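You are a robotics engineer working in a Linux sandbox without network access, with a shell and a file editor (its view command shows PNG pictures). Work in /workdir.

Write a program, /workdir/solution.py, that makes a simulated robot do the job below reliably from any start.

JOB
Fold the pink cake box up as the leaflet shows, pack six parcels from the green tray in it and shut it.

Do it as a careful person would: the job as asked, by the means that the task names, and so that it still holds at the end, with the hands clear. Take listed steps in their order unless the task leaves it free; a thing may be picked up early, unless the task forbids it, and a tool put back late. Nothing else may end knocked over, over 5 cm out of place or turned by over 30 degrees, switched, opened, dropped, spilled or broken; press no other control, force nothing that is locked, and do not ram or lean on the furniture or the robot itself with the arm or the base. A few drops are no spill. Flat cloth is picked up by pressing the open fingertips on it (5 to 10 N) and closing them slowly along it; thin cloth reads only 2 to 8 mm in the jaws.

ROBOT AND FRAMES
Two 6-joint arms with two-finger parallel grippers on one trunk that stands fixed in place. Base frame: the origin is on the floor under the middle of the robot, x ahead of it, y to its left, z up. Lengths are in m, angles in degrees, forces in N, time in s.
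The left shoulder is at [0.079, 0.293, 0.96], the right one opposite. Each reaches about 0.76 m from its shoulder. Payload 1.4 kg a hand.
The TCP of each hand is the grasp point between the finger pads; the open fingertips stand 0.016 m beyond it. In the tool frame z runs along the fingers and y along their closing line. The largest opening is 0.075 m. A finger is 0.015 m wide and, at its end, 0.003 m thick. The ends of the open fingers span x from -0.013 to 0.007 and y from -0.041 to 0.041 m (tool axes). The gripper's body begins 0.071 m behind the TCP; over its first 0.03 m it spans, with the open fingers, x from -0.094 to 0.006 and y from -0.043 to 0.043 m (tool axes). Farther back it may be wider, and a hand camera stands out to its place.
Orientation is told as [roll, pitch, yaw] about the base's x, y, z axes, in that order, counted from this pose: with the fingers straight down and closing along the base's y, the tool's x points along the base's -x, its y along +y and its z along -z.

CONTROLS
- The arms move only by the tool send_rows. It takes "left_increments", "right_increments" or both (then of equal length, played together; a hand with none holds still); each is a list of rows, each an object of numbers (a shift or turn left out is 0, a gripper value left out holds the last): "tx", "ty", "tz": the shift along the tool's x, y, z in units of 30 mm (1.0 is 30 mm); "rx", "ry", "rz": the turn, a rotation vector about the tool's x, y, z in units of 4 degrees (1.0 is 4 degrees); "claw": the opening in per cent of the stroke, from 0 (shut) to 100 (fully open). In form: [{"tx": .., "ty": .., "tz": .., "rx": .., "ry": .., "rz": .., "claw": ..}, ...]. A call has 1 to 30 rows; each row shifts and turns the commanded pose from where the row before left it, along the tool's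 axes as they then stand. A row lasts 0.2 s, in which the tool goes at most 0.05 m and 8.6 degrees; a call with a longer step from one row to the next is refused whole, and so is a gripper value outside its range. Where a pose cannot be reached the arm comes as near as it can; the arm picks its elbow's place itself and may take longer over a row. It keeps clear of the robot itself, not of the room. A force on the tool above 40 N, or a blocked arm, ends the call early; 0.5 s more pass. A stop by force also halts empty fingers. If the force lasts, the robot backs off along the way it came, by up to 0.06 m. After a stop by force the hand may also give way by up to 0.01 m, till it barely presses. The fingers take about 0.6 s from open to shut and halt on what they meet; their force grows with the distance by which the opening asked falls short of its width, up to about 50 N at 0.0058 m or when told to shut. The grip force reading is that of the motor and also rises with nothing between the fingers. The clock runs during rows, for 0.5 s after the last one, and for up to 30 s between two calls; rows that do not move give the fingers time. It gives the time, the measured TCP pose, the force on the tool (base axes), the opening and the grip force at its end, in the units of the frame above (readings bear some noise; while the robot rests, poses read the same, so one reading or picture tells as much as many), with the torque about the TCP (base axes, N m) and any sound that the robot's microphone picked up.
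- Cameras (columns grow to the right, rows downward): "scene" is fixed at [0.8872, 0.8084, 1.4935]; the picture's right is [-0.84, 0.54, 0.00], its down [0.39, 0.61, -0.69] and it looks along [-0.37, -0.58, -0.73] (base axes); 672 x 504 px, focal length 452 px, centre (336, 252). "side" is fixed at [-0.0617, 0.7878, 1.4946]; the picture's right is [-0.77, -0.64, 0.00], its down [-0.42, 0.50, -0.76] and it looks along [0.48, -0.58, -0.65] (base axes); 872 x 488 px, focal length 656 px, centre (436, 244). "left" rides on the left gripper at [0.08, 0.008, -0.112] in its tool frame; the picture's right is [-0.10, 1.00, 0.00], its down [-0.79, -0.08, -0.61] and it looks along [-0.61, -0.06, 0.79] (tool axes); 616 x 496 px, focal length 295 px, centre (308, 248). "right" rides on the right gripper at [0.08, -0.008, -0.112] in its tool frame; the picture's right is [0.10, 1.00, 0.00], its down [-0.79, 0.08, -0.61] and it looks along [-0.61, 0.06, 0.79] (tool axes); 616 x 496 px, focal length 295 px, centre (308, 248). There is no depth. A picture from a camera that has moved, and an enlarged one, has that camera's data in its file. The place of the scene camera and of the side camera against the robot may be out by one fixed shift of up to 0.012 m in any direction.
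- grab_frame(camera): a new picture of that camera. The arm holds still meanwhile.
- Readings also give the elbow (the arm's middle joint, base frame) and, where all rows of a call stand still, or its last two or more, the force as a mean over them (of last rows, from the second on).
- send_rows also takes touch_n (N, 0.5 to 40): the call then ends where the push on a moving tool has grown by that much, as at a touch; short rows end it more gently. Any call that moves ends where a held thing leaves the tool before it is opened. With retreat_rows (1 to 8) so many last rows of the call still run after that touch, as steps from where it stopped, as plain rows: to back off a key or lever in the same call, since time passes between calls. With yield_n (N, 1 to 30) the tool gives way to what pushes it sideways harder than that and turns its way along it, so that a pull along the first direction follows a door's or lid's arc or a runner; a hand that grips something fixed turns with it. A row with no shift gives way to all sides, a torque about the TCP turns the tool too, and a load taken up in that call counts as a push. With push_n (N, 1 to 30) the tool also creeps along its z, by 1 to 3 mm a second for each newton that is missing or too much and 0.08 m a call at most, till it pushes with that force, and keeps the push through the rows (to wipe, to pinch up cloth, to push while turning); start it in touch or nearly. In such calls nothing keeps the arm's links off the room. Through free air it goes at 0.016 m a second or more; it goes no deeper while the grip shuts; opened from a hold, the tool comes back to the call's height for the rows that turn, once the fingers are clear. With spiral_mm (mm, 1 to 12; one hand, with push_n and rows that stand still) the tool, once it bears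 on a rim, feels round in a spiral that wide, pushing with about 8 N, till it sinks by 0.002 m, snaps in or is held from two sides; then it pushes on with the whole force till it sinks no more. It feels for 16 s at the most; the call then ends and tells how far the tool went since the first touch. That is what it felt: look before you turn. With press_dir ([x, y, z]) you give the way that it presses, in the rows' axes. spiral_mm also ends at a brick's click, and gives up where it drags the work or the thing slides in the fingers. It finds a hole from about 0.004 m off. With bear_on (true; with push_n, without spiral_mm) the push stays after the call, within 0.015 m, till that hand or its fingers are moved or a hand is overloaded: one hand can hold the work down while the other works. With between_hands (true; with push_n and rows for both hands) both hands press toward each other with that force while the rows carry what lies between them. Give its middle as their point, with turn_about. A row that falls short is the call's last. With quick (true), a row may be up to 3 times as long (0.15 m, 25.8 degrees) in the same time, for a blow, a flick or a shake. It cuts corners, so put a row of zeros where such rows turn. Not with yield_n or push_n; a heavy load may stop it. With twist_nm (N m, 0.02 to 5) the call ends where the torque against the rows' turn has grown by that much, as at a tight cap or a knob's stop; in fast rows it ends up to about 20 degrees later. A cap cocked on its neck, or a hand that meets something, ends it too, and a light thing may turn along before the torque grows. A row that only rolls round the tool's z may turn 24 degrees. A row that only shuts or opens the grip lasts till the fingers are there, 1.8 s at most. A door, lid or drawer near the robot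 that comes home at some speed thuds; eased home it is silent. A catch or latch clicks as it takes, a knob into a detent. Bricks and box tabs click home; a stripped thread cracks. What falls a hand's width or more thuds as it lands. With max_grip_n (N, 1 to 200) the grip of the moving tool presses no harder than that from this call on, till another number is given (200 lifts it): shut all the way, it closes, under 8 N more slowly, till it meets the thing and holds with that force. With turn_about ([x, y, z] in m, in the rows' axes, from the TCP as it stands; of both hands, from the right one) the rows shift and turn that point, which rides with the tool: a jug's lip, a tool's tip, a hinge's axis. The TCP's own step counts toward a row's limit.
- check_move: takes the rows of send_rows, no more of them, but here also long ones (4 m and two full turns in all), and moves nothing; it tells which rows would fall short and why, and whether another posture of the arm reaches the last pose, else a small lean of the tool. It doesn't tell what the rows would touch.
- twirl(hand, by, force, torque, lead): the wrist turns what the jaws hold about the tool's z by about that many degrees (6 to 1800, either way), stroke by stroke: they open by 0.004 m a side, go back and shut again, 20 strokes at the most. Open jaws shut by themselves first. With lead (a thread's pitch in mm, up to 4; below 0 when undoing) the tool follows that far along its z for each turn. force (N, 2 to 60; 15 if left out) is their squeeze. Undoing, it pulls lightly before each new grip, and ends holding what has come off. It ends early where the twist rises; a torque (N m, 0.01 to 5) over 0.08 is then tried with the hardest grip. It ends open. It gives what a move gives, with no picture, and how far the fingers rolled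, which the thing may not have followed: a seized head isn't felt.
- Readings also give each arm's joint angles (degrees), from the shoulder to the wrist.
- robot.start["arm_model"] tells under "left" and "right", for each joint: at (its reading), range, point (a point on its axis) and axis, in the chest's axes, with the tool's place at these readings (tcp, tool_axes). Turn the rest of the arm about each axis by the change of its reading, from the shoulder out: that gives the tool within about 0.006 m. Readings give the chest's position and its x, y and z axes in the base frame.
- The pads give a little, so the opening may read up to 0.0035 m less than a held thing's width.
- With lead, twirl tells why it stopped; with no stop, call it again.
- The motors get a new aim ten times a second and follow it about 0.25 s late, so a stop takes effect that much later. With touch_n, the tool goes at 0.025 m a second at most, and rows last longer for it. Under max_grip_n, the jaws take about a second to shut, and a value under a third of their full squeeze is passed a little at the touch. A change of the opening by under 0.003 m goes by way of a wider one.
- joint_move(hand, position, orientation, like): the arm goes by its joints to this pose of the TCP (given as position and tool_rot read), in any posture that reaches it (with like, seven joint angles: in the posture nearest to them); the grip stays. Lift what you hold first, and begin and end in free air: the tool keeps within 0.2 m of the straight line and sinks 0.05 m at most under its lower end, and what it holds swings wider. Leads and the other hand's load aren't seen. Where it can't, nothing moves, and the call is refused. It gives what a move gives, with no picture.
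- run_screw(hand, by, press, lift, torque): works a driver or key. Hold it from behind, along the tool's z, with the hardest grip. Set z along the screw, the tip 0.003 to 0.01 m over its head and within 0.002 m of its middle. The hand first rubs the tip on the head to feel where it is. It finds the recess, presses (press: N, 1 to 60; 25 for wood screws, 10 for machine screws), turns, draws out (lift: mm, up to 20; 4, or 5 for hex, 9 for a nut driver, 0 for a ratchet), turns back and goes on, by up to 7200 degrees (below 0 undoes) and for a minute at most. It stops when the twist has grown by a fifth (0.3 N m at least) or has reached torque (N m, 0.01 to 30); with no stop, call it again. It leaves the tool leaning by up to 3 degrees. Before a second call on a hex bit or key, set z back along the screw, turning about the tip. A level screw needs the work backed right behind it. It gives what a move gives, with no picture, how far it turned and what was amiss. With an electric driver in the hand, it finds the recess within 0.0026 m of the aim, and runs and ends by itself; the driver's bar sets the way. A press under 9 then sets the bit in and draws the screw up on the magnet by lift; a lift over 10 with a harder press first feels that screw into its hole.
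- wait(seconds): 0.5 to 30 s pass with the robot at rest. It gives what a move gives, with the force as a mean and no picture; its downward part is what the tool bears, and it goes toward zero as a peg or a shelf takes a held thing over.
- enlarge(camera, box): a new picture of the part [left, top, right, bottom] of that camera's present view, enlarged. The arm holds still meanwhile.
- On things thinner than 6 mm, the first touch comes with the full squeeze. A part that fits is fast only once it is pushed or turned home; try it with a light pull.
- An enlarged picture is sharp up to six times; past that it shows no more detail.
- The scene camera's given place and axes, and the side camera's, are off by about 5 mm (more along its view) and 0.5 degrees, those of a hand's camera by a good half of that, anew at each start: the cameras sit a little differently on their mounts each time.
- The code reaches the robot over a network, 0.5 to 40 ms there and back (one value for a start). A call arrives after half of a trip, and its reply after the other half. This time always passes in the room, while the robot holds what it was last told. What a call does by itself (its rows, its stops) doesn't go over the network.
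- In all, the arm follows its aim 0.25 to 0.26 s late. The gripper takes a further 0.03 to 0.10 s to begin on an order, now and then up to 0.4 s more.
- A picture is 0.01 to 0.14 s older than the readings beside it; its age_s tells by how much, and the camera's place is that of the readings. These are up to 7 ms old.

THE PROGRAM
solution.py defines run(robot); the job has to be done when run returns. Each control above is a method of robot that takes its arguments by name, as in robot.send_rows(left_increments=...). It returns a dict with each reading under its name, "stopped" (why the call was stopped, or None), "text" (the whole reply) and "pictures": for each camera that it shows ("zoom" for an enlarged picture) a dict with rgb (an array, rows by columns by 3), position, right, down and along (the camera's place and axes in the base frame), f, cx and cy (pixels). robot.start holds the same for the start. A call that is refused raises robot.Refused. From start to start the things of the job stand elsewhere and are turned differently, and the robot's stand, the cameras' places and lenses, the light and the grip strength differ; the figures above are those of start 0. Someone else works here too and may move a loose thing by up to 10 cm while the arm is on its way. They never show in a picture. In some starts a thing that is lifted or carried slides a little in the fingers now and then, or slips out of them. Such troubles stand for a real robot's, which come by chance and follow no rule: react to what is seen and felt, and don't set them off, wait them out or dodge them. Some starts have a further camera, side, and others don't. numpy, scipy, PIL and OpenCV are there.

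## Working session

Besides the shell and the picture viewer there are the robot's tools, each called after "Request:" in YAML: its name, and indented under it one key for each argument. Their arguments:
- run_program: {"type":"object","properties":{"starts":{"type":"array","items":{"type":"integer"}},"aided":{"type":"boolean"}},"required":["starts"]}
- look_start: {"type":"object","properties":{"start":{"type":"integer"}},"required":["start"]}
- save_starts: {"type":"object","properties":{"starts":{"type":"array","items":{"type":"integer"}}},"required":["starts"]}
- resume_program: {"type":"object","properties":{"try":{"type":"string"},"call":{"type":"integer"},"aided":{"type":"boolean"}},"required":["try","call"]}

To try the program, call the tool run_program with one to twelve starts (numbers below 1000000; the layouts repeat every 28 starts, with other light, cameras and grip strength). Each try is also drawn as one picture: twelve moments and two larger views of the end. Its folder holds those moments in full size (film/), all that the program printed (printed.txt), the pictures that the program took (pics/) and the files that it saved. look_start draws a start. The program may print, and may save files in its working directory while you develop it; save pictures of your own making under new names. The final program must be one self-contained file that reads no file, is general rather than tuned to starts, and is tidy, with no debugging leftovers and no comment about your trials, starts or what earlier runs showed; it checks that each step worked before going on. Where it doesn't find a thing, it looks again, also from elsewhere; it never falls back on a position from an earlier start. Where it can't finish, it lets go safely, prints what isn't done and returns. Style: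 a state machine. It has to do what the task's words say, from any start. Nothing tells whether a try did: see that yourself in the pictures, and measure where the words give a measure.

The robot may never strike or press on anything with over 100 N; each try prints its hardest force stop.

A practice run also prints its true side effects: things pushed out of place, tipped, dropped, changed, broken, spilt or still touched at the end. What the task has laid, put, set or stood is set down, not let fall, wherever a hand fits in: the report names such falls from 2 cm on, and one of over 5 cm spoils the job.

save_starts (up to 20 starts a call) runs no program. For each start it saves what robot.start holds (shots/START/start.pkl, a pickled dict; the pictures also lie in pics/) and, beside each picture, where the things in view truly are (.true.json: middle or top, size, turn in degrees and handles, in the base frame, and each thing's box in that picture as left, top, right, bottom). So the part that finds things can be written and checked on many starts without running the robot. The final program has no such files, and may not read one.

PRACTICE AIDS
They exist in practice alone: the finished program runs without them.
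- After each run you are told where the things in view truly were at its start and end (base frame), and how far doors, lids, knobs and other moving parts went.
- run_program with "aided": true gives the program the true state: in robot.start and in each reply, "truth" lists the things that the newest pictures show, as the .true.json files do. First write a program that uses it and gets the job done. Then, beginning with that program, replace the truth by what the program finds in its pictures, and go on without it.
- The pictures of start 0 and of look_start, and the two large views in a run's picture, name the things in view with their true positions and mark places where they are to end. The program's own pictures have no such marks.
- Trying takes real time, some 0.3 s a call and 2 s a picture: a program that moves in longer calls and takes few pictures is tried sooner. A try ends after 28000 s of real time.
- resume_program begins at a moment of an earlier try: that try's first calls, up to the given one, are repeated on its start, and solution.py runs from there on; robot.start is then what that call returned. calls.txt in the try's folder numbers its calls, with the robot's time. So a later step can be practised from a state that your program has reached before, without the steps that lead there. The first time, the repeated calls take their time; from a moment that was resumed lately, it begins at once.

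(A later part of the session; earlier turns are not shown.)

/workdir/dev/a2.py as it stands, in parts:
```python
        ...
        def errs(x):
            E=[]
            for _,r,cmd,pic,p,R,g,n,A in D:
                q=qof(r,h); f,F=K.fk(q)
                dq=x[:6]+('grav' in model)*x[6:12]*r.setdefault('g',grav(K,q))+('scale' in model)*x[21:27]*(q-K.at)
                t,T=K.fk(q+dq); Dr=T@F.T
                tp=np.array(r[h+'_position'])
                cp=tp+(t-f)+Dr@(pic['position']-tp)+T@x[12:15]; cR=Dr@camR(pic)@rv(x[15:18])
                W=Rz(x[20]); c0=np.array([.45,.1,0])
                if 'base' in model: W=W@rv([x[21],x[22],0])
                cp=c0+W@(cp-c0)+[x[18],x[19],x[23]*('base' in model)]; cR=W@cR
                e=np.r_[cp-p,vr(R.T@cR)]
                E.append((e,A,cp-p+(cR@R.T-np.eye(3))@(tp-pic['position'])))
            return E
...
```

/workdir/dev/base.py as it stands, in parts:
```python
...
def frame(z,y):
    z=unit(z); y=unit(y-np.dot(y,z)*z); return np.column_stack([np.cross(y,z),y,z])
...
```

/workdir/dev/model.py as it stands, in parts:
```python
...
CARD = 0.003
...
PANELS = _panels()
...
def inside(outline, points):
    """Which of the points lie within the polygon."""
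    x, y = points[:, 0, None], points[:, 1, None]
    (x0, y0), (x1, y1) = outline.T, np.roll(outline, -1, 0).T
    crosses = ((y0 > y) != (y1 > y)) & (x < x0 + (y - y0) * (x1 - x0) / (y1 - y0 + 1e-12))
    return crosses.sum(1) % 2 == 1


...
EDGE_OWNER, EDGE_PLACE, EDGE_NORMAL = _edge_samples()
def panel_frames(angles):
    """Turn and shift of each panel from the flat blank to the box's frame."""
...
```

View /workdir/pics/g.png

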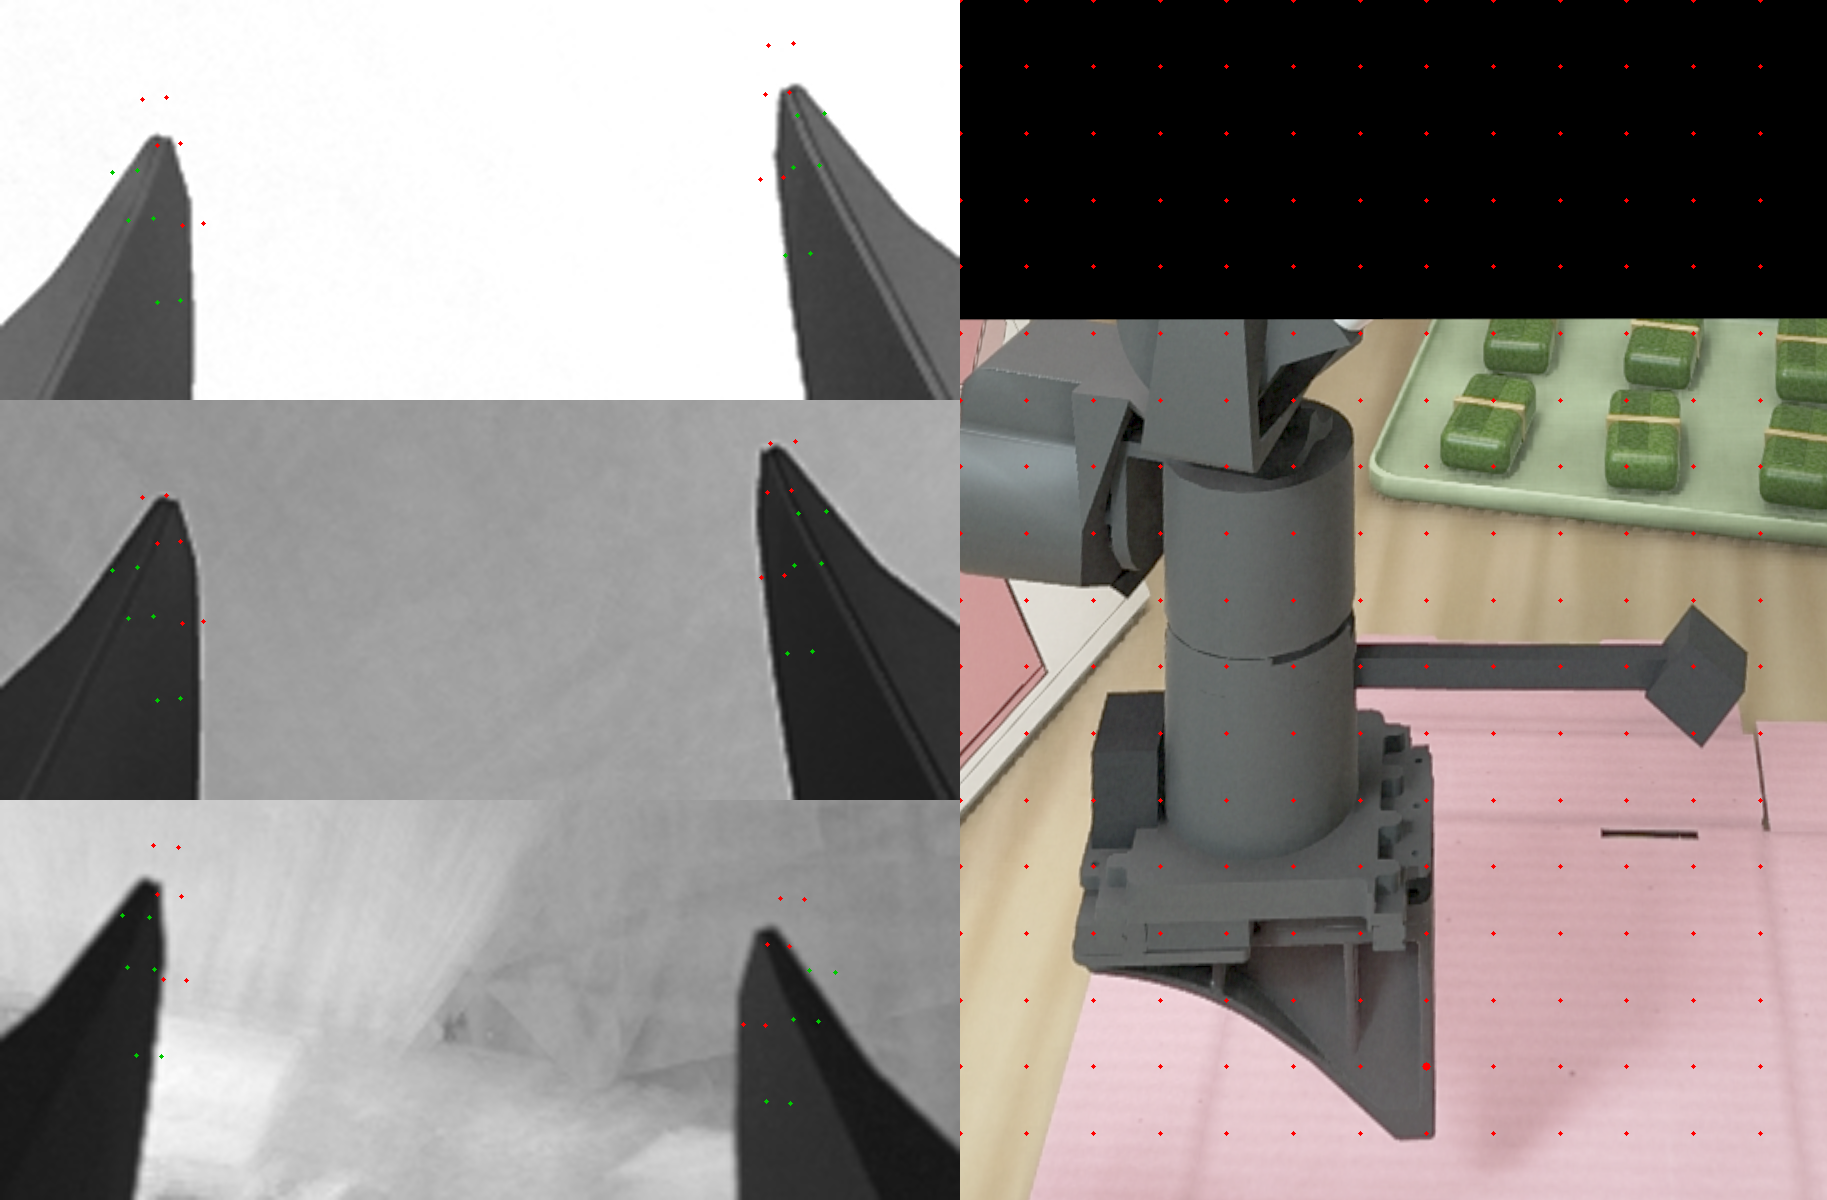

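```bash
cd /workdir; mkdir -p src
cat > src/1_basics.py <<'E'
"""Fold the pink cake box, pack the six parcels and shut it."""
import cv2
import numpy as np
from scipy.spatial.transform import Rotation

TABLE = 0.72
UP = np.array([0., 0., 1.])
FINGERS_DOWN = np.diag([-1., 1., -1.])


class Trouble(Exception):
    """A step did not turn out as it should."""


def unit(v):
    v = np.asarray(v, float)
    return v / np.linalg.norm(v)


def turn(vector):
    """Rotation matrix of a rotation vector."""
    return cv2.Rodrigues(np.asarray(vector, float))[0]


def turn_vector(matrix):
    return Rotation.from_matrix(matrix).as_rotvec()


def about(axis, degrees):
    return turn(unit(axis) * np.radians(degrees))


def nearest_rotation(matrix):
    u, _, v = np.linalg.svd(matrix)
    return u @ v


def cross(a, b):
    return a[..., [1, 2, 0]] * b[..., [2, 0, 1]] - a[..., [2, 0, 1]] * b[..., [1, 2, 0]]


def mm(*values):
    return np.array(values, float) / 1000

E
cp dev/model.py src/2_box.py
cat > src/3_arm.py <<'E'


# ---------------------------------------------------------------- the arms
FINGERTIP = 0.016
STROKE = 0.075
JOINTS = [0, 1, 3, 4, 5, 6]
# The errors of an arm: a small turn and shift ahead of each joint, each joint's sag per N m,
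# and the turn and shift of the camera on its mount.
ARM_ERRORS = 48
SAG, MOUNT = slice(36, 42), slice(42, 48)
USUAL_SAG = np.radians([0, 0.03, 0.05, 0.5, 0.6, 0])


def finger_points(side, opening):
    """Corners of a finger in the tool's frame."""
    profile = mm((6, 16, 3), (-7, 16, 3), (6, -14, 8), (-33, -14, 7), (6, -53, 24), (-65, -40, 14),
                 (-94, -48, 22), (-94, -66, 22), (6, -66, 24))
    return np.array([(x, side * (opening / 2 + y), z) for x, z, thick in profile for y in (0, thick)])


def block_points(low, high):
    return mm(*[(x, y, z) for x in (low[0], high[0]) for y in (low[1], high[1]) for z in (low[2], high[2])])


PALM = block_points((-96, -45, -85), (7, 45, -63))
WRIST = block_points((-92, -30, -190), (-14, 30, -85))
STALK = block_points((-20, -20, -134), (100, 20, -98))


class Arm:
    """Kinematics of one arm, as its motors read it and as it truly stands."""

    def __init__(self, name, start, errors):
        model, chest = start['arm_model'][name], np.round(start['chest position'], 3)
        self.name, self.errors = name, errors
        self.home = np.radians(model['at'])[JOINTS]
        self.limits = np.radians(model['range'])[JOINTS]
        self.points = np.array(model['point'])[JOINTS] + chest
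        self.axes = np.array([unit(a) for a in np.array(model['axis'])[JOINTS]])
        self.tcp = np.array(model['tcp']) + chest
        self.tool = nearest_rotation(np.array(model['tool_axes']).T)
        self.read(start)
        self.command = self.reading

    def error_spread(self):
        spread = np.zeros(ARM_ERRORS)
        for i, axis in enumerate(self.axes):
            spread[6 * i:6 * i + 6] = [np.radians(0.3)] * 3 + [0.0008] * 3
        spread[:6] = [np.radians(1.0)] * 3 + [0.003] * 3
        spread[SAG] = np.radians([1e-3, 0.05, 0.15, 0.3, 0.3, 0.1])
        spread[MOUNT] = [np.radians(0.35)] * 3 + [0.004] * 3
        cover = np.diag(spread ** 2)
        for i, axis in enumerate(self.axes):
            cover[6 * i:6 * i + 3, 6 * i:6 * i + 3] += np.outer(axis, axis) * np.radians(1.2 if i < 2 else 2.2) ** 2
        return cover

    def read(self, reply):
        name = self.name
        self.joints = np.radians(reply[name + '_joint angles'])[JOINTS]
        self.reading = (np.array(reply[name + '_position']),
                        Rotation.from_euler('xyz', reply[name + '_tool_rot'], degrees=True).as_matrix() @ FINGERS_DOWN)
        self.opening = reply[name + '_grip_width']
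        self.force = np.array(reply.get(name + '_mean force', reply[name + '_ft_force']))

    def chain(self, joints, errors=None):
        """TCP, tool axes, and for each joint its point, its axis and the axes of the link ahead of it."""
        links, points = np.zeros((6, 3, 3)), np.zeros((6, 3))
        axes, shift = np.eye(3), np.zeros(3)
        for i in range(6):
            links[i], points[i] = axes, axes @ self.points[i] + shift
            if errors is not None:
                points[i] += axes @ errors[6 * i + 3:6 * i + 6]
                axes = axes @ turn(errors[6 * i:6 * i + 3])
            axes = axes @ turn(self.axes[i] * (joints[i] - self.home[i]))
            shift = points[i] - axes @ self.points[i]
        return axes @ self.tcp + shift, axes @ self.tool, points, np.einsum('ijk,ik->ij', links, self.axes), links

    def weight_torques(self, joints):
        tcp, tool, points, axes, _ = self.chain(joints)
        centres = np.array([points[0], (points[1] + points[2]) / 2, (points[2] + points[3]) / 2,
                            points[4], points[5], tcp + tool @ mm(-40, 0, -100)])
        weights = 9.81 * np.array([0, 1.5, 1.0, 0.45, 0.4, 0.7])
        levers = np.array([weights[i:] @ (centres[i:] - points[i]) for i in range(6)])
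        return (cross(levers, -UP) * axes).sum(1)

    def true_chain(self, joints):
        return self.chain(joints + (USUAL_SAG + self.errors[SAG]) * self.weight_torques(joints), self.errors)

    def corrected(self, place, axes):
        """Where a frame on the hand truly is that the motors read at this place."""
        (read_tcp, read_tool), (tcp, tool) = self.chain(self.joints)[:2], self.true_chain(self.joints)[:2]
        change = tool @ read_tool.T
        return tcp + change @ (place - read_tcp), change @ axes

    @property
    def pose(self):
        return self.corrected(*self.reading)

    def solve(self, tcp, tool, seed=None, margin=3.):
        """Joint readings that bring the hand truly to this pose, or None."""
        low, high = self.limits[:, 0] + np.radians(margin), self.limits[:, 1] - np.radians(margin)
        if seed is None:
            swing = np.arctan2(*(tcp - self.points[0])[1::-1]) * self.axes[0, 2]
            roll = np.arctan2(-tool[1, 0], -tool[0, 0]) * self.axes[5, 2] + swing
            seed = np.array([swing, 0.7, 1.6, 0.8, 1.57, (roll + np.pi) % (2 * np.pi) - np.pi])
        joints, last = np.clip(seed, low, high), np.inf
        for _ in range(40):
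            place, axes, points, joint_axes, _ = self.true_chain(joints)
            miss = np.r_[tcp - place, 0.2 * turn_vector(tool @ axes.T)]
            size = np.linalg.norm(miss)
            if size < 1e-4:
                return joints
            if abs(last - size) < 2e-5:
                break
            slopes = np.vstack([cross(joint_axes, place - points).T, 0.2 * joint_axes.T])
            step = slopes.T @ np.linalg.solve(slopes @ slopes.T + 5e-5 * np.eye(6), miss)
            joints, last = np.clip(joints + step * min(1, 0.4 / np.abs(step).max()), low, high), size
        return None

    def hand_parts(self, opening=None):
        opening = self.opening if opening is None else opening
        return [finger_points(1, opening), finger_points(-1, opening), PALM, WRIST, STALK]

    def bodies(self):
        """The arm as convex point clouds in the room, the hand's parts first."""
        tcp, tool, points = self.true_chain(self.joints)[:3]
        ball = np.vstack([np.eye(3), -np.eye(3), block_points((-600,) * 3, (600,) * 3)])
        links = [np.vstack([points[i] + 0.05 * ball, points[i + 1] + 0.05 * ball]) for i in range(1, 5)]
        return [tcp + part @ tool.T for part in self.hand_parts()] + links
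E
cat > src/4_sight.py <<'E'


# ---------------------------------------------------------------- seeing
HINGES = [name for name in PANELS if name != 'floor']
# The state that the pictures keep up to date: errors of both arms and of the scene camera, the box's
# turn and place, the angles of its creases, and the play in the arm at the latest picture.
ERRORS = {'left': slice(0, 48), 'right': slice(48, 96)}
SCENE, BOX, CREASES, PLAY = slice(96, 102), slice(102, 108), slice(108, 122), slice(122, 128)
STATES = 128


def sample(image, pixels):
    pixels = (np.atleast_3d(pixels) if pixels.ndim > 2 else pixels[None]).astype(np.float32) - 0.5
    return cv2.remap(image, pixels[..., 0], pixels[..., 1], cv2.INTER_LINEAR, borderMode=cv2.BORDER_REPLICATE)


class View:
    """A picture, and where its camera stood."""

    def __init__(self, world, camera, picture):
        self.world, self.arm = world, world.arms.get(camera)
        self.rgb, self.f = picture['rgb'], picture['f']
        self.centre = np.array([picture['cx'], picture['cy']])
        self.given = (np.array(picture['position']),
                      nearest_rotation(np.column_stack([picture[k] for k in ('right', 'down', 'along')])))
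        self.log = np.log(self.rgb.astype(np.float32) + 25)
        self.locate()
        self.hidden = self.behind_robot()

    def locate(self):
        """Update the camera's true pose, and how it turns and shifts with the state."""
        state, slopes = self.world.state, np.zeros((6, STATES))
        if self.arm is None:
            self.axes, self.place = turn(state[SCENE][:3]) @ self.given[1], self.given[0] + state[SCENE][3:]
            slopes[:, SCENE] = np.eye(6)
        else:
            arm, first = self.arm, ERRORS[self.arm.name].start
            place, axes = arm.corrected(*self.given)
            tcp, tool, points, joint_axes, links = arm.true_chain(arm.joints)
            mount, play = arm.errors[MOUNT], state[PLAY]
            place, axes = place + tool @ mount[3:], turn(tool @ mount[:3]) @ axes
            self.place = tcp + turn(play[:3]) @ (place - tcp) + play[3:]
            self.axes = turn(play[:3]) @ axes
            for i, torque in enumerate(arm.weight_torques(arm.joints)):
                k = first + 6 * i
                slopes[:3, k:k + 3] = slopes[3:, k + 3:k + 6] = links[i]
                slopes[3:, k:k + 3] = cross(links[i].T, place - points[i]).T
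                slopes[:, first + SAG.start + i] = torque * np.r_[joint_axes[i], cross(joint_axes[i], place - points[i])]
            k = first + MOUNT.start
            slopes[:3, k:k + 3] = slopes[3:, k + 3:k + 6] = tool
            slopes[:, PLAY] = np.eye(6)
            slopes[3:, PLAY.start:PLAY.start + 3] = cross(np.eye(3), place - tcp).T
        self.slopes = slopes

    def depth(self, points):
        return (points - self.place) @ self.axes[:, 2]

    def project(self, points):
        seen = (points - self.place) @ self.axes
        return self.centre + self.f * seen[..., :2] / np.maximum(seen[..., 2:], 0.004)

    def on_level(self, pixels, height):
        """Where the rays of these pixels meet a level plane."""
        rays = np.concatenate([(pixels - self.centre) / self.f, np.ones_like(pixels[..., :1])], -1) @ self.axes.T
        return self.place + rays * (height - self.place[2]) / np.minimum(rays[..., 2:], -1e-3)

    def pixel_slopes(self, points, normals):
        """Pixels that the points move along the normals for each metre in the room."""
        seen = (points - self.place) @ self.axes
        slope = np.column_stack([normals, -(normals * seen[:, :2]).sum(1) / seen[:, 2]]) * self.f / seen[:, 2:]
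        return slope @ self.axes.T

    def behind_robot(self):
        mask = np.zeros(self.rgb.shape[:2], np.uint8)
        for arm in self.world.arms.values():
            for body in arm.bodies()[:4 if arm is self.arm else None]:
                if (self.depth(body) > 0.02).all() or arm is self.arm:
                    corners = np.clip(self.project(body), -5000, 5000).astype(np.int32)
                    cv2.fillConvexPoly(mask, cv2.convexHull(corners), 1)
        return cv2.dilate(mask, np.ones((13, 13))) > 0

    def shows(self, points):
        """Which of the points lie in the picture and not behind the robot."""
        pixels, (height, width) = self.project(points), self.hidden.shape
        shown = (self.depth(points) > 0.03) & (pixels > 3).all(1) & (pixels < [width - 3, height - 3]).all(1)
        shown[shown] = ~self.hidden[pixels[shown, 1].astype(int), pixels[shown, 0].astype(int)]
        return shown


class World:
    """What is known of the arms' errors and of the box; every picture refines it (a Kalman filter)."""

    def __init__(self, start):
        self.state, self.cover = np.zeros(STATES), np.zeros((STATES, STATES))
        self.arms = {name: Arm(name, start, self.state[part]) for name, part in ERRORS.items()}
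        for name, part in ERRORS.items():
            self.cover[part, part] = self.arms[name].error_spread()
        self.doubt(SCENE, [np.radians(0.6)] * 3 + [0.01] * 3)
        self.doubt(BOX, [1e-3] * 3 + [1e-4] * 3)
        self.doubt(CREASES, [0.3] * len(HINGES))
        self.state[BOX.stop - 1] = TABLE + CARD / 2

    def doubt(self, part, spread):
        self.cover[part, part] += np.diag(np.square(spread))

    def box_may_move(self, distance, degrees):
        self.doubt(BOX, [0, 0, np.radians(degrees), distance, distance, 0])

    def expect(self, hinge, angle, spread):
        k = CREASES.start + HINGES.index(hinge)
        self.state[k], self.cover[k], self.cover[:, k] = angle, 0, 0
        self.cover[k, k] = spread ** 2

    @property
    def angles(self):
        return dict(zip(HINGES, self.state[CREASES]))

    @property
    def box_axes(self):
        tilt_x, tilt_y, yaw = self.state[BOX][:3]
        return turn([tilt_x, tilt_y, 0]) @ turn([0, 0, yaw])

    @property
    def box_place(self):
        return self.state[BOX][3:].copy()

    def in_room(self, points):
        return self.box_place + np.asarray(points) @ self.box_axes.T

    def in_box(self, points):
        return (np.asarray(points) - self.box_place) @ self.box_axes

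    def frames(self, angles=None):
        axes, place = self.box_axes, self.box_place
        return {name: (axes @ fold, place + axes @ shift)
                for name, (fold, shift) in panel_frames(angles or self.angles).items()}

    def edges(self, view, frames, which=slice(None)):
        """Edge points on the card's face toward the camera: place, pixel, pixel normal, and whether seen."""
        owner = EDGE_OWNER[which]
        folds, shifts = (np.array(v)[owner] for v in zip(*frames.values()))
        points = np.einsum('nij,nj->ni', folds, EDGE_PLACE[which]) + shifts
        outward, face = np.einsum('nij,nj->ni', folds, EDGE_NORMAL[which]), folds[:, :, 2]
        rays = view.place - points
        facing = (rays * face).sum(1) / np.linalg.norm(rays, axis=1)
        points = points + face * np.sign(facing)[:, None] * CARD / 2
        pixels = view.project(points)
        along = view.project(points + 1e-4 * cross(face, outward)) - pixels
        normals = along[:, ::-1] * [1, -1] / (np.linalg.norm(along, axis=1, keepdims=True) + 1e-12)
        normals *= np.sign((normals * (view.project(points + 1e-4 * outward) - pixels)).sum(1))[:, None]
        seen = view.shows(points) & (np.abs(facing) > 0.1)
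        for index, (name, (fold, shift)) in enumerate(frames.items()):
            eye, ends = (view.place - shift) @ fold, (points - shift) @ fold
            through = seen & (owner != index) & (ends[:, 2] * eye[2] < 0)
            share = ends[through, 2:] / (ends[through, 2:] - eye[2])
            seen[through] = ~inside(PANELS[name][3], ends[through] + share * (eye - ends[through]))
        return points, pixels, normals, seen

    def edge_slopes(self, view, frames, points, normals, owner):
        """How far the edge points move along their pixel normals with each part of the state."""
        pull = view.pixel_slopes(points, normals)
        slopes = -np.hstack([cross(points - view.place, pull), pull]) @ view.slopes
        slopes[:, BOX] = np.hstack([cross(points - self.box_place, pull), pull])
        for index, name in enumerate(PANELS):
            mine = owner == index
            while PANELS[name][0] and mine.any():
                (fold, shift), (parent, hinge, out, _) = frames[name], PANELS[name]
                motion = cross(fold @ cross(out, UP), points[mine] - fold @ hinge - shift)
                slopes[mine, CREASES.start + HINGES.index(name)] = np.radians((motion * pull[mine]).sum(1))
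                name = parent
        return slopes

    def fresh_play(self):
        self.state[PLAY], self.cover[PLAY], self.cover[:, PLAY] = 0, 0, 0
        self.doubt(PLAY, [np.radians(0.12)] * 3 + [0.0004] * 3)

    def fit_box(self, view, reaches=(12, 12, 8, 8, 5, 5, 3, 3, 3)):
        """Lay the model's edges on those in the picture. Returns the share found and the number looked for."""
        self.fresh_play()
        before, known = self.state.copy(), np.linalg.inv(self.cover)
        pinkness = cv2.GaussianBlur(np.clip(view.log[..., 2] - view.log[..., 1], -0.3, 0.08), (0, 0), 2)
        blue = cv2.GaussianBlur(view.log[..., 2], (0, 0), 0.7)
        for reach in reaches:
            view.locate()
            frames = self.frames()
            points, pixels, normals, seen = self.edges(view, frames)
            if seen.sum() < 20:
                self.state[:] = before
                return 0., 0
            image, clear = (pinkness, 0.02) if reach > 6 else (blue, 0.05)
            offsets, strengths = find_steps(image, pixels[seen], normals[seen], reach)
            slopes = self.edge_slopes(view, frames, points[seen], normals[seen], EDGE_OWNER[seen])
            trust, step = np.clip(strengths / clear, 0, 1), np.zeros(STATES)
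            for _ in range(5):
                misses = offsets - slopes @ step
                weights = trust / (1 + (4 * misses / reach) ** 2) ** 2 / (reach / 2.5) ** 2
                information = known + slopes.T @ (slopes * weights[:, None])
                step = np.linalg.solve(information, slopes.T @ (weights * offsets) - known @ (self.state - before))
            self.state += step
        self.cover = np.linalg.inv(information)
        self.cover = (self.cover + self.cover.T) / 2
        view.locate()
        return np.mean((np.abs(misses) < 1.2) & (trust > 0.5)), seen.sum()

    def aim_roughly(self, view, degrees):
        """Turn a camera of uncertain aim till the card's outline falls on pink."""
        pinkness = cv2.GaussianBlur(np.clip(view.log[..., 2] - view.log[..., 1], -0.3, 0.08), (0, 0), 2.5)
        _, pixels, normals, seen = self.edges(view, self.frames())
        rays = np.column_stack([(pixels[seen] - view.centre) / view.f, np.ones(seen.sum())])
        steps = np.radians(np.arange(-degrees, degrees + 0.1))

        def score(change):
            turned = rays @ turn(change)
            moved = view.centre + view.f * turned[:, :2] / turned[:, 2:]
            return (sample(pinkness, moved - 4 * normals[seen]) - sample(pinkness, moved + 4 * normals[seen])).sum()

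        if seen.sum() > 20:
            best = max(((a, b, c) for a in steps for b in steps for c in np.radians([-3, 0, 3])), key=score)
            self.measure(view.slopes[:3], view.axes @ best, np.radians(1.5))
            view.locate()

    def measure(self, slopes, misses, spread):
        gain = self.cover @ slopes.T @ np.linalg.inv(slopes @ self.cover @ slopes.T + spread ** 2 * np.eye(len(misses)))
        self.state += gain @ misses
        self.cover = self.cover - gain @ slopes @ self.cover

    def fit_fingertips(self, view):
        """Find the open fingertips in a hand's own picture: they tell how its camera is mounted."""
        arm, found = view.arm, 0
        grey = cv2.GaussianBlur(view.log.mean(2), (0, 0), 0.8)
        for side in (1, -1):
            self.fresh_play()
            view.locate()
            tcp, tool = arm.pose
            corners = (mm((5, 7.2, -10), (5, 2.7, 15), (5, 2, 16), (5, 0.4, 16), (4, 0, 16), (-6, 0, 16), (-18, 0, 3))
                       + [0, arm.opening / 2, 0]) * [1, side, 1]
            pixels = view.project(tcp + corners @ tool.T)
            line = np.vstack([np.linspace(a, b, n + 2)[1:-1] for a, b, n in zip(pixels, pixels[1:], (10, 2, 4, 2, 6, 4))])
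            normals = np.vstack([[unit([(b - a)[1], (a - b)[0]])] * n
                                 for a, b, n in zip(pixels, pixels[1:], (10, 2, 4, 2, 6, 4))]) * -side
            shift = np.zeros(2)
            for reach, pitch in ((24, 1), (1.5, 0.125)):
                shifts = shift + np.stack(np.meshgrid(*[np.arange(-reach, reach + 0.01, pitch)] * 2), -1).reshape(-1, 2)
                moved = line + shifts[:, None]
                contrast = sample(grey, moved + normals) - sample(grey, moved - normals)
                score = np.minimum(contrast, 0.25 if pitch == 1 else 9).mean(1)
                shift = shifts[score.argmax()]
            if np.percentile(contrast[score.argmax()], 15) > 0.15:
                apex = np.repeat([tcp + tool @ corners[2]], 2, 0)
                pull = view.pixel_slopes(apex, np.eye(2))
                slopes, k = np.zeros((2, STATES)), ERRORS[arm.name].start + MOUNT.start
                slopes[:, k:k + 6] = -np.hstack([cross(apex - view.place, pull) @ tool, pull @ tool])
                self.measure(slopes, shift, 0.5)
                found += 1
        view.locate()
        return found


def find_steps(image, pixels, normals, reach):
    """Along each normal, how far off the image falls most steeply, and by how much."""
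    steps = np.arange(-reach, reach + 0.1, 0.5)
    profile = sample(image, pixels[:, None] + steps[:, None] * normals[:, None])
    falls, steps = profile[:, :-2] - profile[:, 2:], steps[1:-1]
    best = np.clip((falls * np.exp(-0.5 * (steps / reach) ** 2)).argmax(1), 1, len(steps) - 2)
    left, middle, right = (falls[np.arange(len(best)), best + k] for k in (-1, 0, 1))
    between = np.clip(0.5 * (left - right) / np.minimum(left - 2 * middle + right, -1e-9), -1, 1)
    return steps[best] + 0.5 * between, middle
E
cat > dev/lib.py <<'E'
import glob,pickle,sys,time
for _f in sorted(glob.glob('/workdir/src/*.py')): exec(compile(open(_f).read(),_f,'exec'))
np.set_printoptions(suppress=True,linewidth=200,precision=2)
def save(n,im): cv2.imwrite(n,im[...,::-1])
def overlay(w,v):
    im=v.rgb.copy(); _,px,_,seen=w.edges(v,w.frames())
    for u in px[seen]: cv2.circle(im,(int(u[0]),int(u[1])),1,(0,0,255),-1)
    cs,_=cv2.findContours(v.hidden.astype('u1'),cv2.RETR_LIST,cv2.CHAIN_APPROX_SIMPLE); cv2.drawContours(im,cs,-1,(0,255,0),1)
    return im
def grid(ims,n=3,size=None):
    size=size or ims[0].shape[1::-1]
    ims=[cv2.resize(i,size,interpolation=cv2.INTER_AREA) for i in ims]; ims+= [ims[0]*0]*(-len(ims)%n)
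    return np.vstack([np.hstack(ims[i:i+n]) for i in range(0,len(ims),n)])
E
cat > dev/a3.py <<'E'
exec(open('/workdir/dev/lib.py').read())
ims=[]
for run in sys.argv[1:]:
    st,data,side=pickle.load(open(f'runs/{run}/d.pkl','rb'))
    box=[t for t in st['truth'] if t['name']=='pink cake box'][0]
    w=World(st); w.state[BOX][2:5]=[np.radians(box['yaw']),*box['centre'][:2]]; w.box_may_move(0.003,0.5)
    cnt={'left':0,'right':0}
    for i,(h,cmd,r,pic) in enumerate(data):
        if i%36>=16 or (i%36<2 and h=='left'): continue
        for a in w.arms.values(): a.read(r)
        t0=time.time(); v=View(w,h,pic); a=w.arms[h]
        if cnt[h]<2: print('tips',w.fit_fingertips(v),a.errors[MOUNT][3:]*1e3,np.degrees(a.errors[MOUNT][:3])); w.aim_roughly(v,6-3*cnt[h])
        cnt[h]+=1
        p0=w.in_box(a.pose[0]); s=w.fit_box(v); p1=w.in_box(a.pose[0]+w.state[PLAY][3:])
        print(i,h[0],'%.2f'%s[0],s[1],'innov',(p1-p0)*1e3,'play',w.state[PLAY][3:]*1e3,np.degrees(w.state[PLAY][:3]),'%.2f'%(time.time()-t0)) if cnt[h]<8 or cnt[h]%3==0 else 0
        if cnt[h]==2: ims.append(overlay(w,v))
    print(w.state[BOX], w.state[CREASES])
    for a in w.arms.values(): print(a.errors[MOUNT][3:]*1e3,np.degrees(a.errors[:3]),a.errors[3:6]*1e3)
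save('pics/g.png',grid(ims,2))
E
python3 dev/a3.py 007_start4 007_start18
```

```text
tips 2 [ 1.65 -0.28  4.38] [ 0.09  0.07 -0.15]
2 l 0.93 121 innov [-8.48  3.37 -0.5 ] play [-0.03  0.   -0.  ] [-0.01 -0.01  0.01] 0.08
tips 2 [ 1.42 -0.23  4.42] [ 0.14  0.07 -0.08]
3 l 0.98 295 innov [-2.18 -0.29 -3.43] play [-0.02  0.03  0.05] [ 0.04 -0.03  0.02] 0.07
4 l 0.89 271 innov [-0.56 -2.78 -0.73] play [ 0.01 -0.14 -0.02] [0.03 0.01 0.01] 0.05
5 l 0.97 219 innov [ 0.79 -1.04 -0.26] play [ 0.12 -0.21 -0.11] [ 0.01 -0.02 -0.03] 0.05
6 l 0.84 315 innov [ 0.17  0.51 -0.43] play [ 0.05  0.16 -0.13] [0.05 0.07 0.07] 0.05
7 l 0.94 237 innov [0.76 0.03 0.06] play [ 0.09 -0.01 -0.01] [ 0.02 -0.01  0.01] 0.05
8 l 0.80 172 innov [ 0.28 -0.27 -0.71] play [ 0.13 -0.06 -0.17] [-0.05  0.06 -0.04] 0.04
10 l 0.93 227 innov [-0.31 -0.51 -0.21] play [-0.25 -0.32 -0.12] [-0.04  0.06 -0.03] 0.05
13 l 0.78 205 innov [0.26 0.63 0.05] play [0.16 0.31 0.05] [ 0.1   0.05 -0.  ] 0.05
tips 2 [-2.09  1.56 -1.59] [-0.07 -0.05  0.05]
36 r 1.00 122 innov [-1.09  1.12 -0.33] play [0.   0.01 0.  ] [-0.01  0.01  0.01] 0.07
tips 2 [-2.13  1.4  -1.69] [-0.11 -0.02  0.1 ]
37 r 1.00 117 innov [0.   0.49 0.31] play [-0.07  0.04 -0.03] [-0.    0.03  0.02] 0.06
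38 r 1.00 114 innov [-0.05  0.26  0.21] play [-0.06  0.04 -0.02] [-0.    0.03  0.02] 0.04
39 r 1.00 115 innov [0.06 0.13 0.17] play [-0.04  0.02 -0.02] [-0.01  0.02  0.01] 0.04
40 r 1.00 115 innov [0.12 0.08 0.13] play [ 0.01  0.01 -0.01] [-0.  0.  0.] 0.04
41 r 1.00 116 innov [0.07 0.04 0.08] play [ 0.01 -0.   -0.01] [-0.01  0.    0.01] 0.04
42 r 0.97 352 innov [-0.5  -0.78  4.17] play [-0.04  0.02  0.02] [ 0.03 -0.01 -0.01] 0.05
44 r 0.99 375 innov [ 0.82 -0.74 -0.45] play [-0.03 -0.16 -0.07] [ 0.03  0.01 -0.08] 0.05
47 r 1.00 388 innov [-0.08  0.32  0.  ] play [-0.02  0.23  0.02] [0.04 0.04 0.13] 0.05
50 r 1.00 378 innov [-0.06  0.23 -0.08] play [-0.02  0.18 -0.03] [0.03 0.06 0.08] 0.05
[ 0.    0.   -0.1   0.45  0.01  0.72] [-0.13  0.15  0.15  0.04  0.14 -0.03  0.23  0.2   0.07 -0.08  0.21 -0.14  0.07 -0.09]
[ 1.07 -0.55  4.56] [ 0.24 -1.09 -0.85] [-3.57 -2.05  0.88]
[-1.88  1.37 -1.51] [-0.18 -1.16 -0.46] [2.76 5.1  0.32]
tips 2 [ 0.69  0.75 -2.93] [ 0.04 -0.02 -0.09]
2 l 0.84 129 innov [ 0.43 -2.75  2.15] play [ 0.01 -0.01  0.01] [-0.    0.02  0.01] 0.08
tips 2 [ 0.63  0.54 -2.98] [-0.01 -0.1  -0.14]
3 l 0.97 306 innov [ 0.95  0.8  -0.43] play [ 0.09  0.02 -0.03] [ 0.02  0.02 -0.02] 0.08
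4 l 0.87 214 innov [ 1.17  2.11 -0.58] play [-0.    0.07 -0.01] [-0.   -0.    0.03] 0.05
5 l 0.97 242 innov [ 1.41 -0.03  0.79] play [0.12 0.03 0.02] [-0.01  0.02  0.  ] 0.05
6 l 0.92 299 innov [ 0.37 -0.41  0.69] play [ 0.09 -0.08  0.2 ] [-0.05 -0.01  0.04] 0.06
7 l 1.00 343 innov [ 0.14  0.65 -0.21] play [ 0.03  0.3  -0.03] [0.05 0.01 0.01] 0.06
8 l 0.99 344 innov [-0.47 -0.7  -0.11] play [-0.18 -0.31 -0.06] [-0.05  0.08 -0.04] 0.05
10 l 0.95 151 innov [-0.08 -0.29 -0.71] play [-0.04 -0.08 -0.24] [-0.05  0.03 -0.06] 0.04
13 l 0.97 312 innov [ 0.37 -1.24 -0.36] play [ 0.28 -0.64 -0.29] [-0.07 -0.04 -0.05] 0.05
tips 2 [2.02 2.03 1.4 ] [-0.09  0.05  0.07]
36 r 0.88 193 innov [-1.32  1.69  4.52] play [-0.01 -0.    0.  ] [ 0.   -0.   -0.01] 0.08
tips 2 [1.99 1.12 1.48] [-0.19  0.04  0.15]
37 r 0.84 239 innov [ 2.   -1.69 -1.65] play [ 0.23 -0.05 -0.11] [-0.    0.04 -0.06] 0.07
38 r 0.98 236 innov [ 1.37 -0.84 -0.56] play [ 0.1  -0.09 -0.12] [-0.02 -0.04 -0.05] 0.05
39 r 0.79 393 innov [ 1.56 -1.18  1.42] play [ 0.22 -0.19  0.11] [0.01 0.01 0.05] 0.06
40 r 0.85 310 innov [-1.17 -0.34 -0.67] play [-0.19 -0.09 -0.07] [0.01 0.03 0.15] 0.05
41 r 0.81 245 innov [1.87 1.95 1.99] play [0.11 0.21 0.09] [-0.02 -0.03 -0.01] 0.05
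42 r 0.86 350 innov [ 0.73 -1.57  0.49] play [ 0.21 -0.36  0.14] [ 0.   -0.03 -0.  ] 0.05
44 r 0.87 398 innov [-0.15  1.39 -0.11] play [ 0.01  0.4  -0.07] [ 0.09 -0.03 -0.01] 0.06
47 r 0.97 410 innov [ 0.36 -0.6  -0.01] play [ 0.2  -0.27 -0.02] [-0.06 -0.09 -0.13] 0.06
50 r 0.89 317 innov [-0.41 -0.08 -0.16] play [-0.24 -0.05 -0.09] [-0.02  0.1   0.13] 0.05
[-0.    0.    0.09  0.43  0.11  0.72] [-0.08  0.32  0.31  0.14  0.12 -0.04 -0.13  0.24  0.1  -0.18 -0.18  0.19  0.24 -0.11]
[ 0.61  0.5  -3.58] [ 0.2  -0.37 -0.1 ] [ 2.68 -0.65 -2.04]
[2.67 0.69 1.05] [-0.41 -0.18  0.1 ] [ 1.47 -0.04 -2.89]
```

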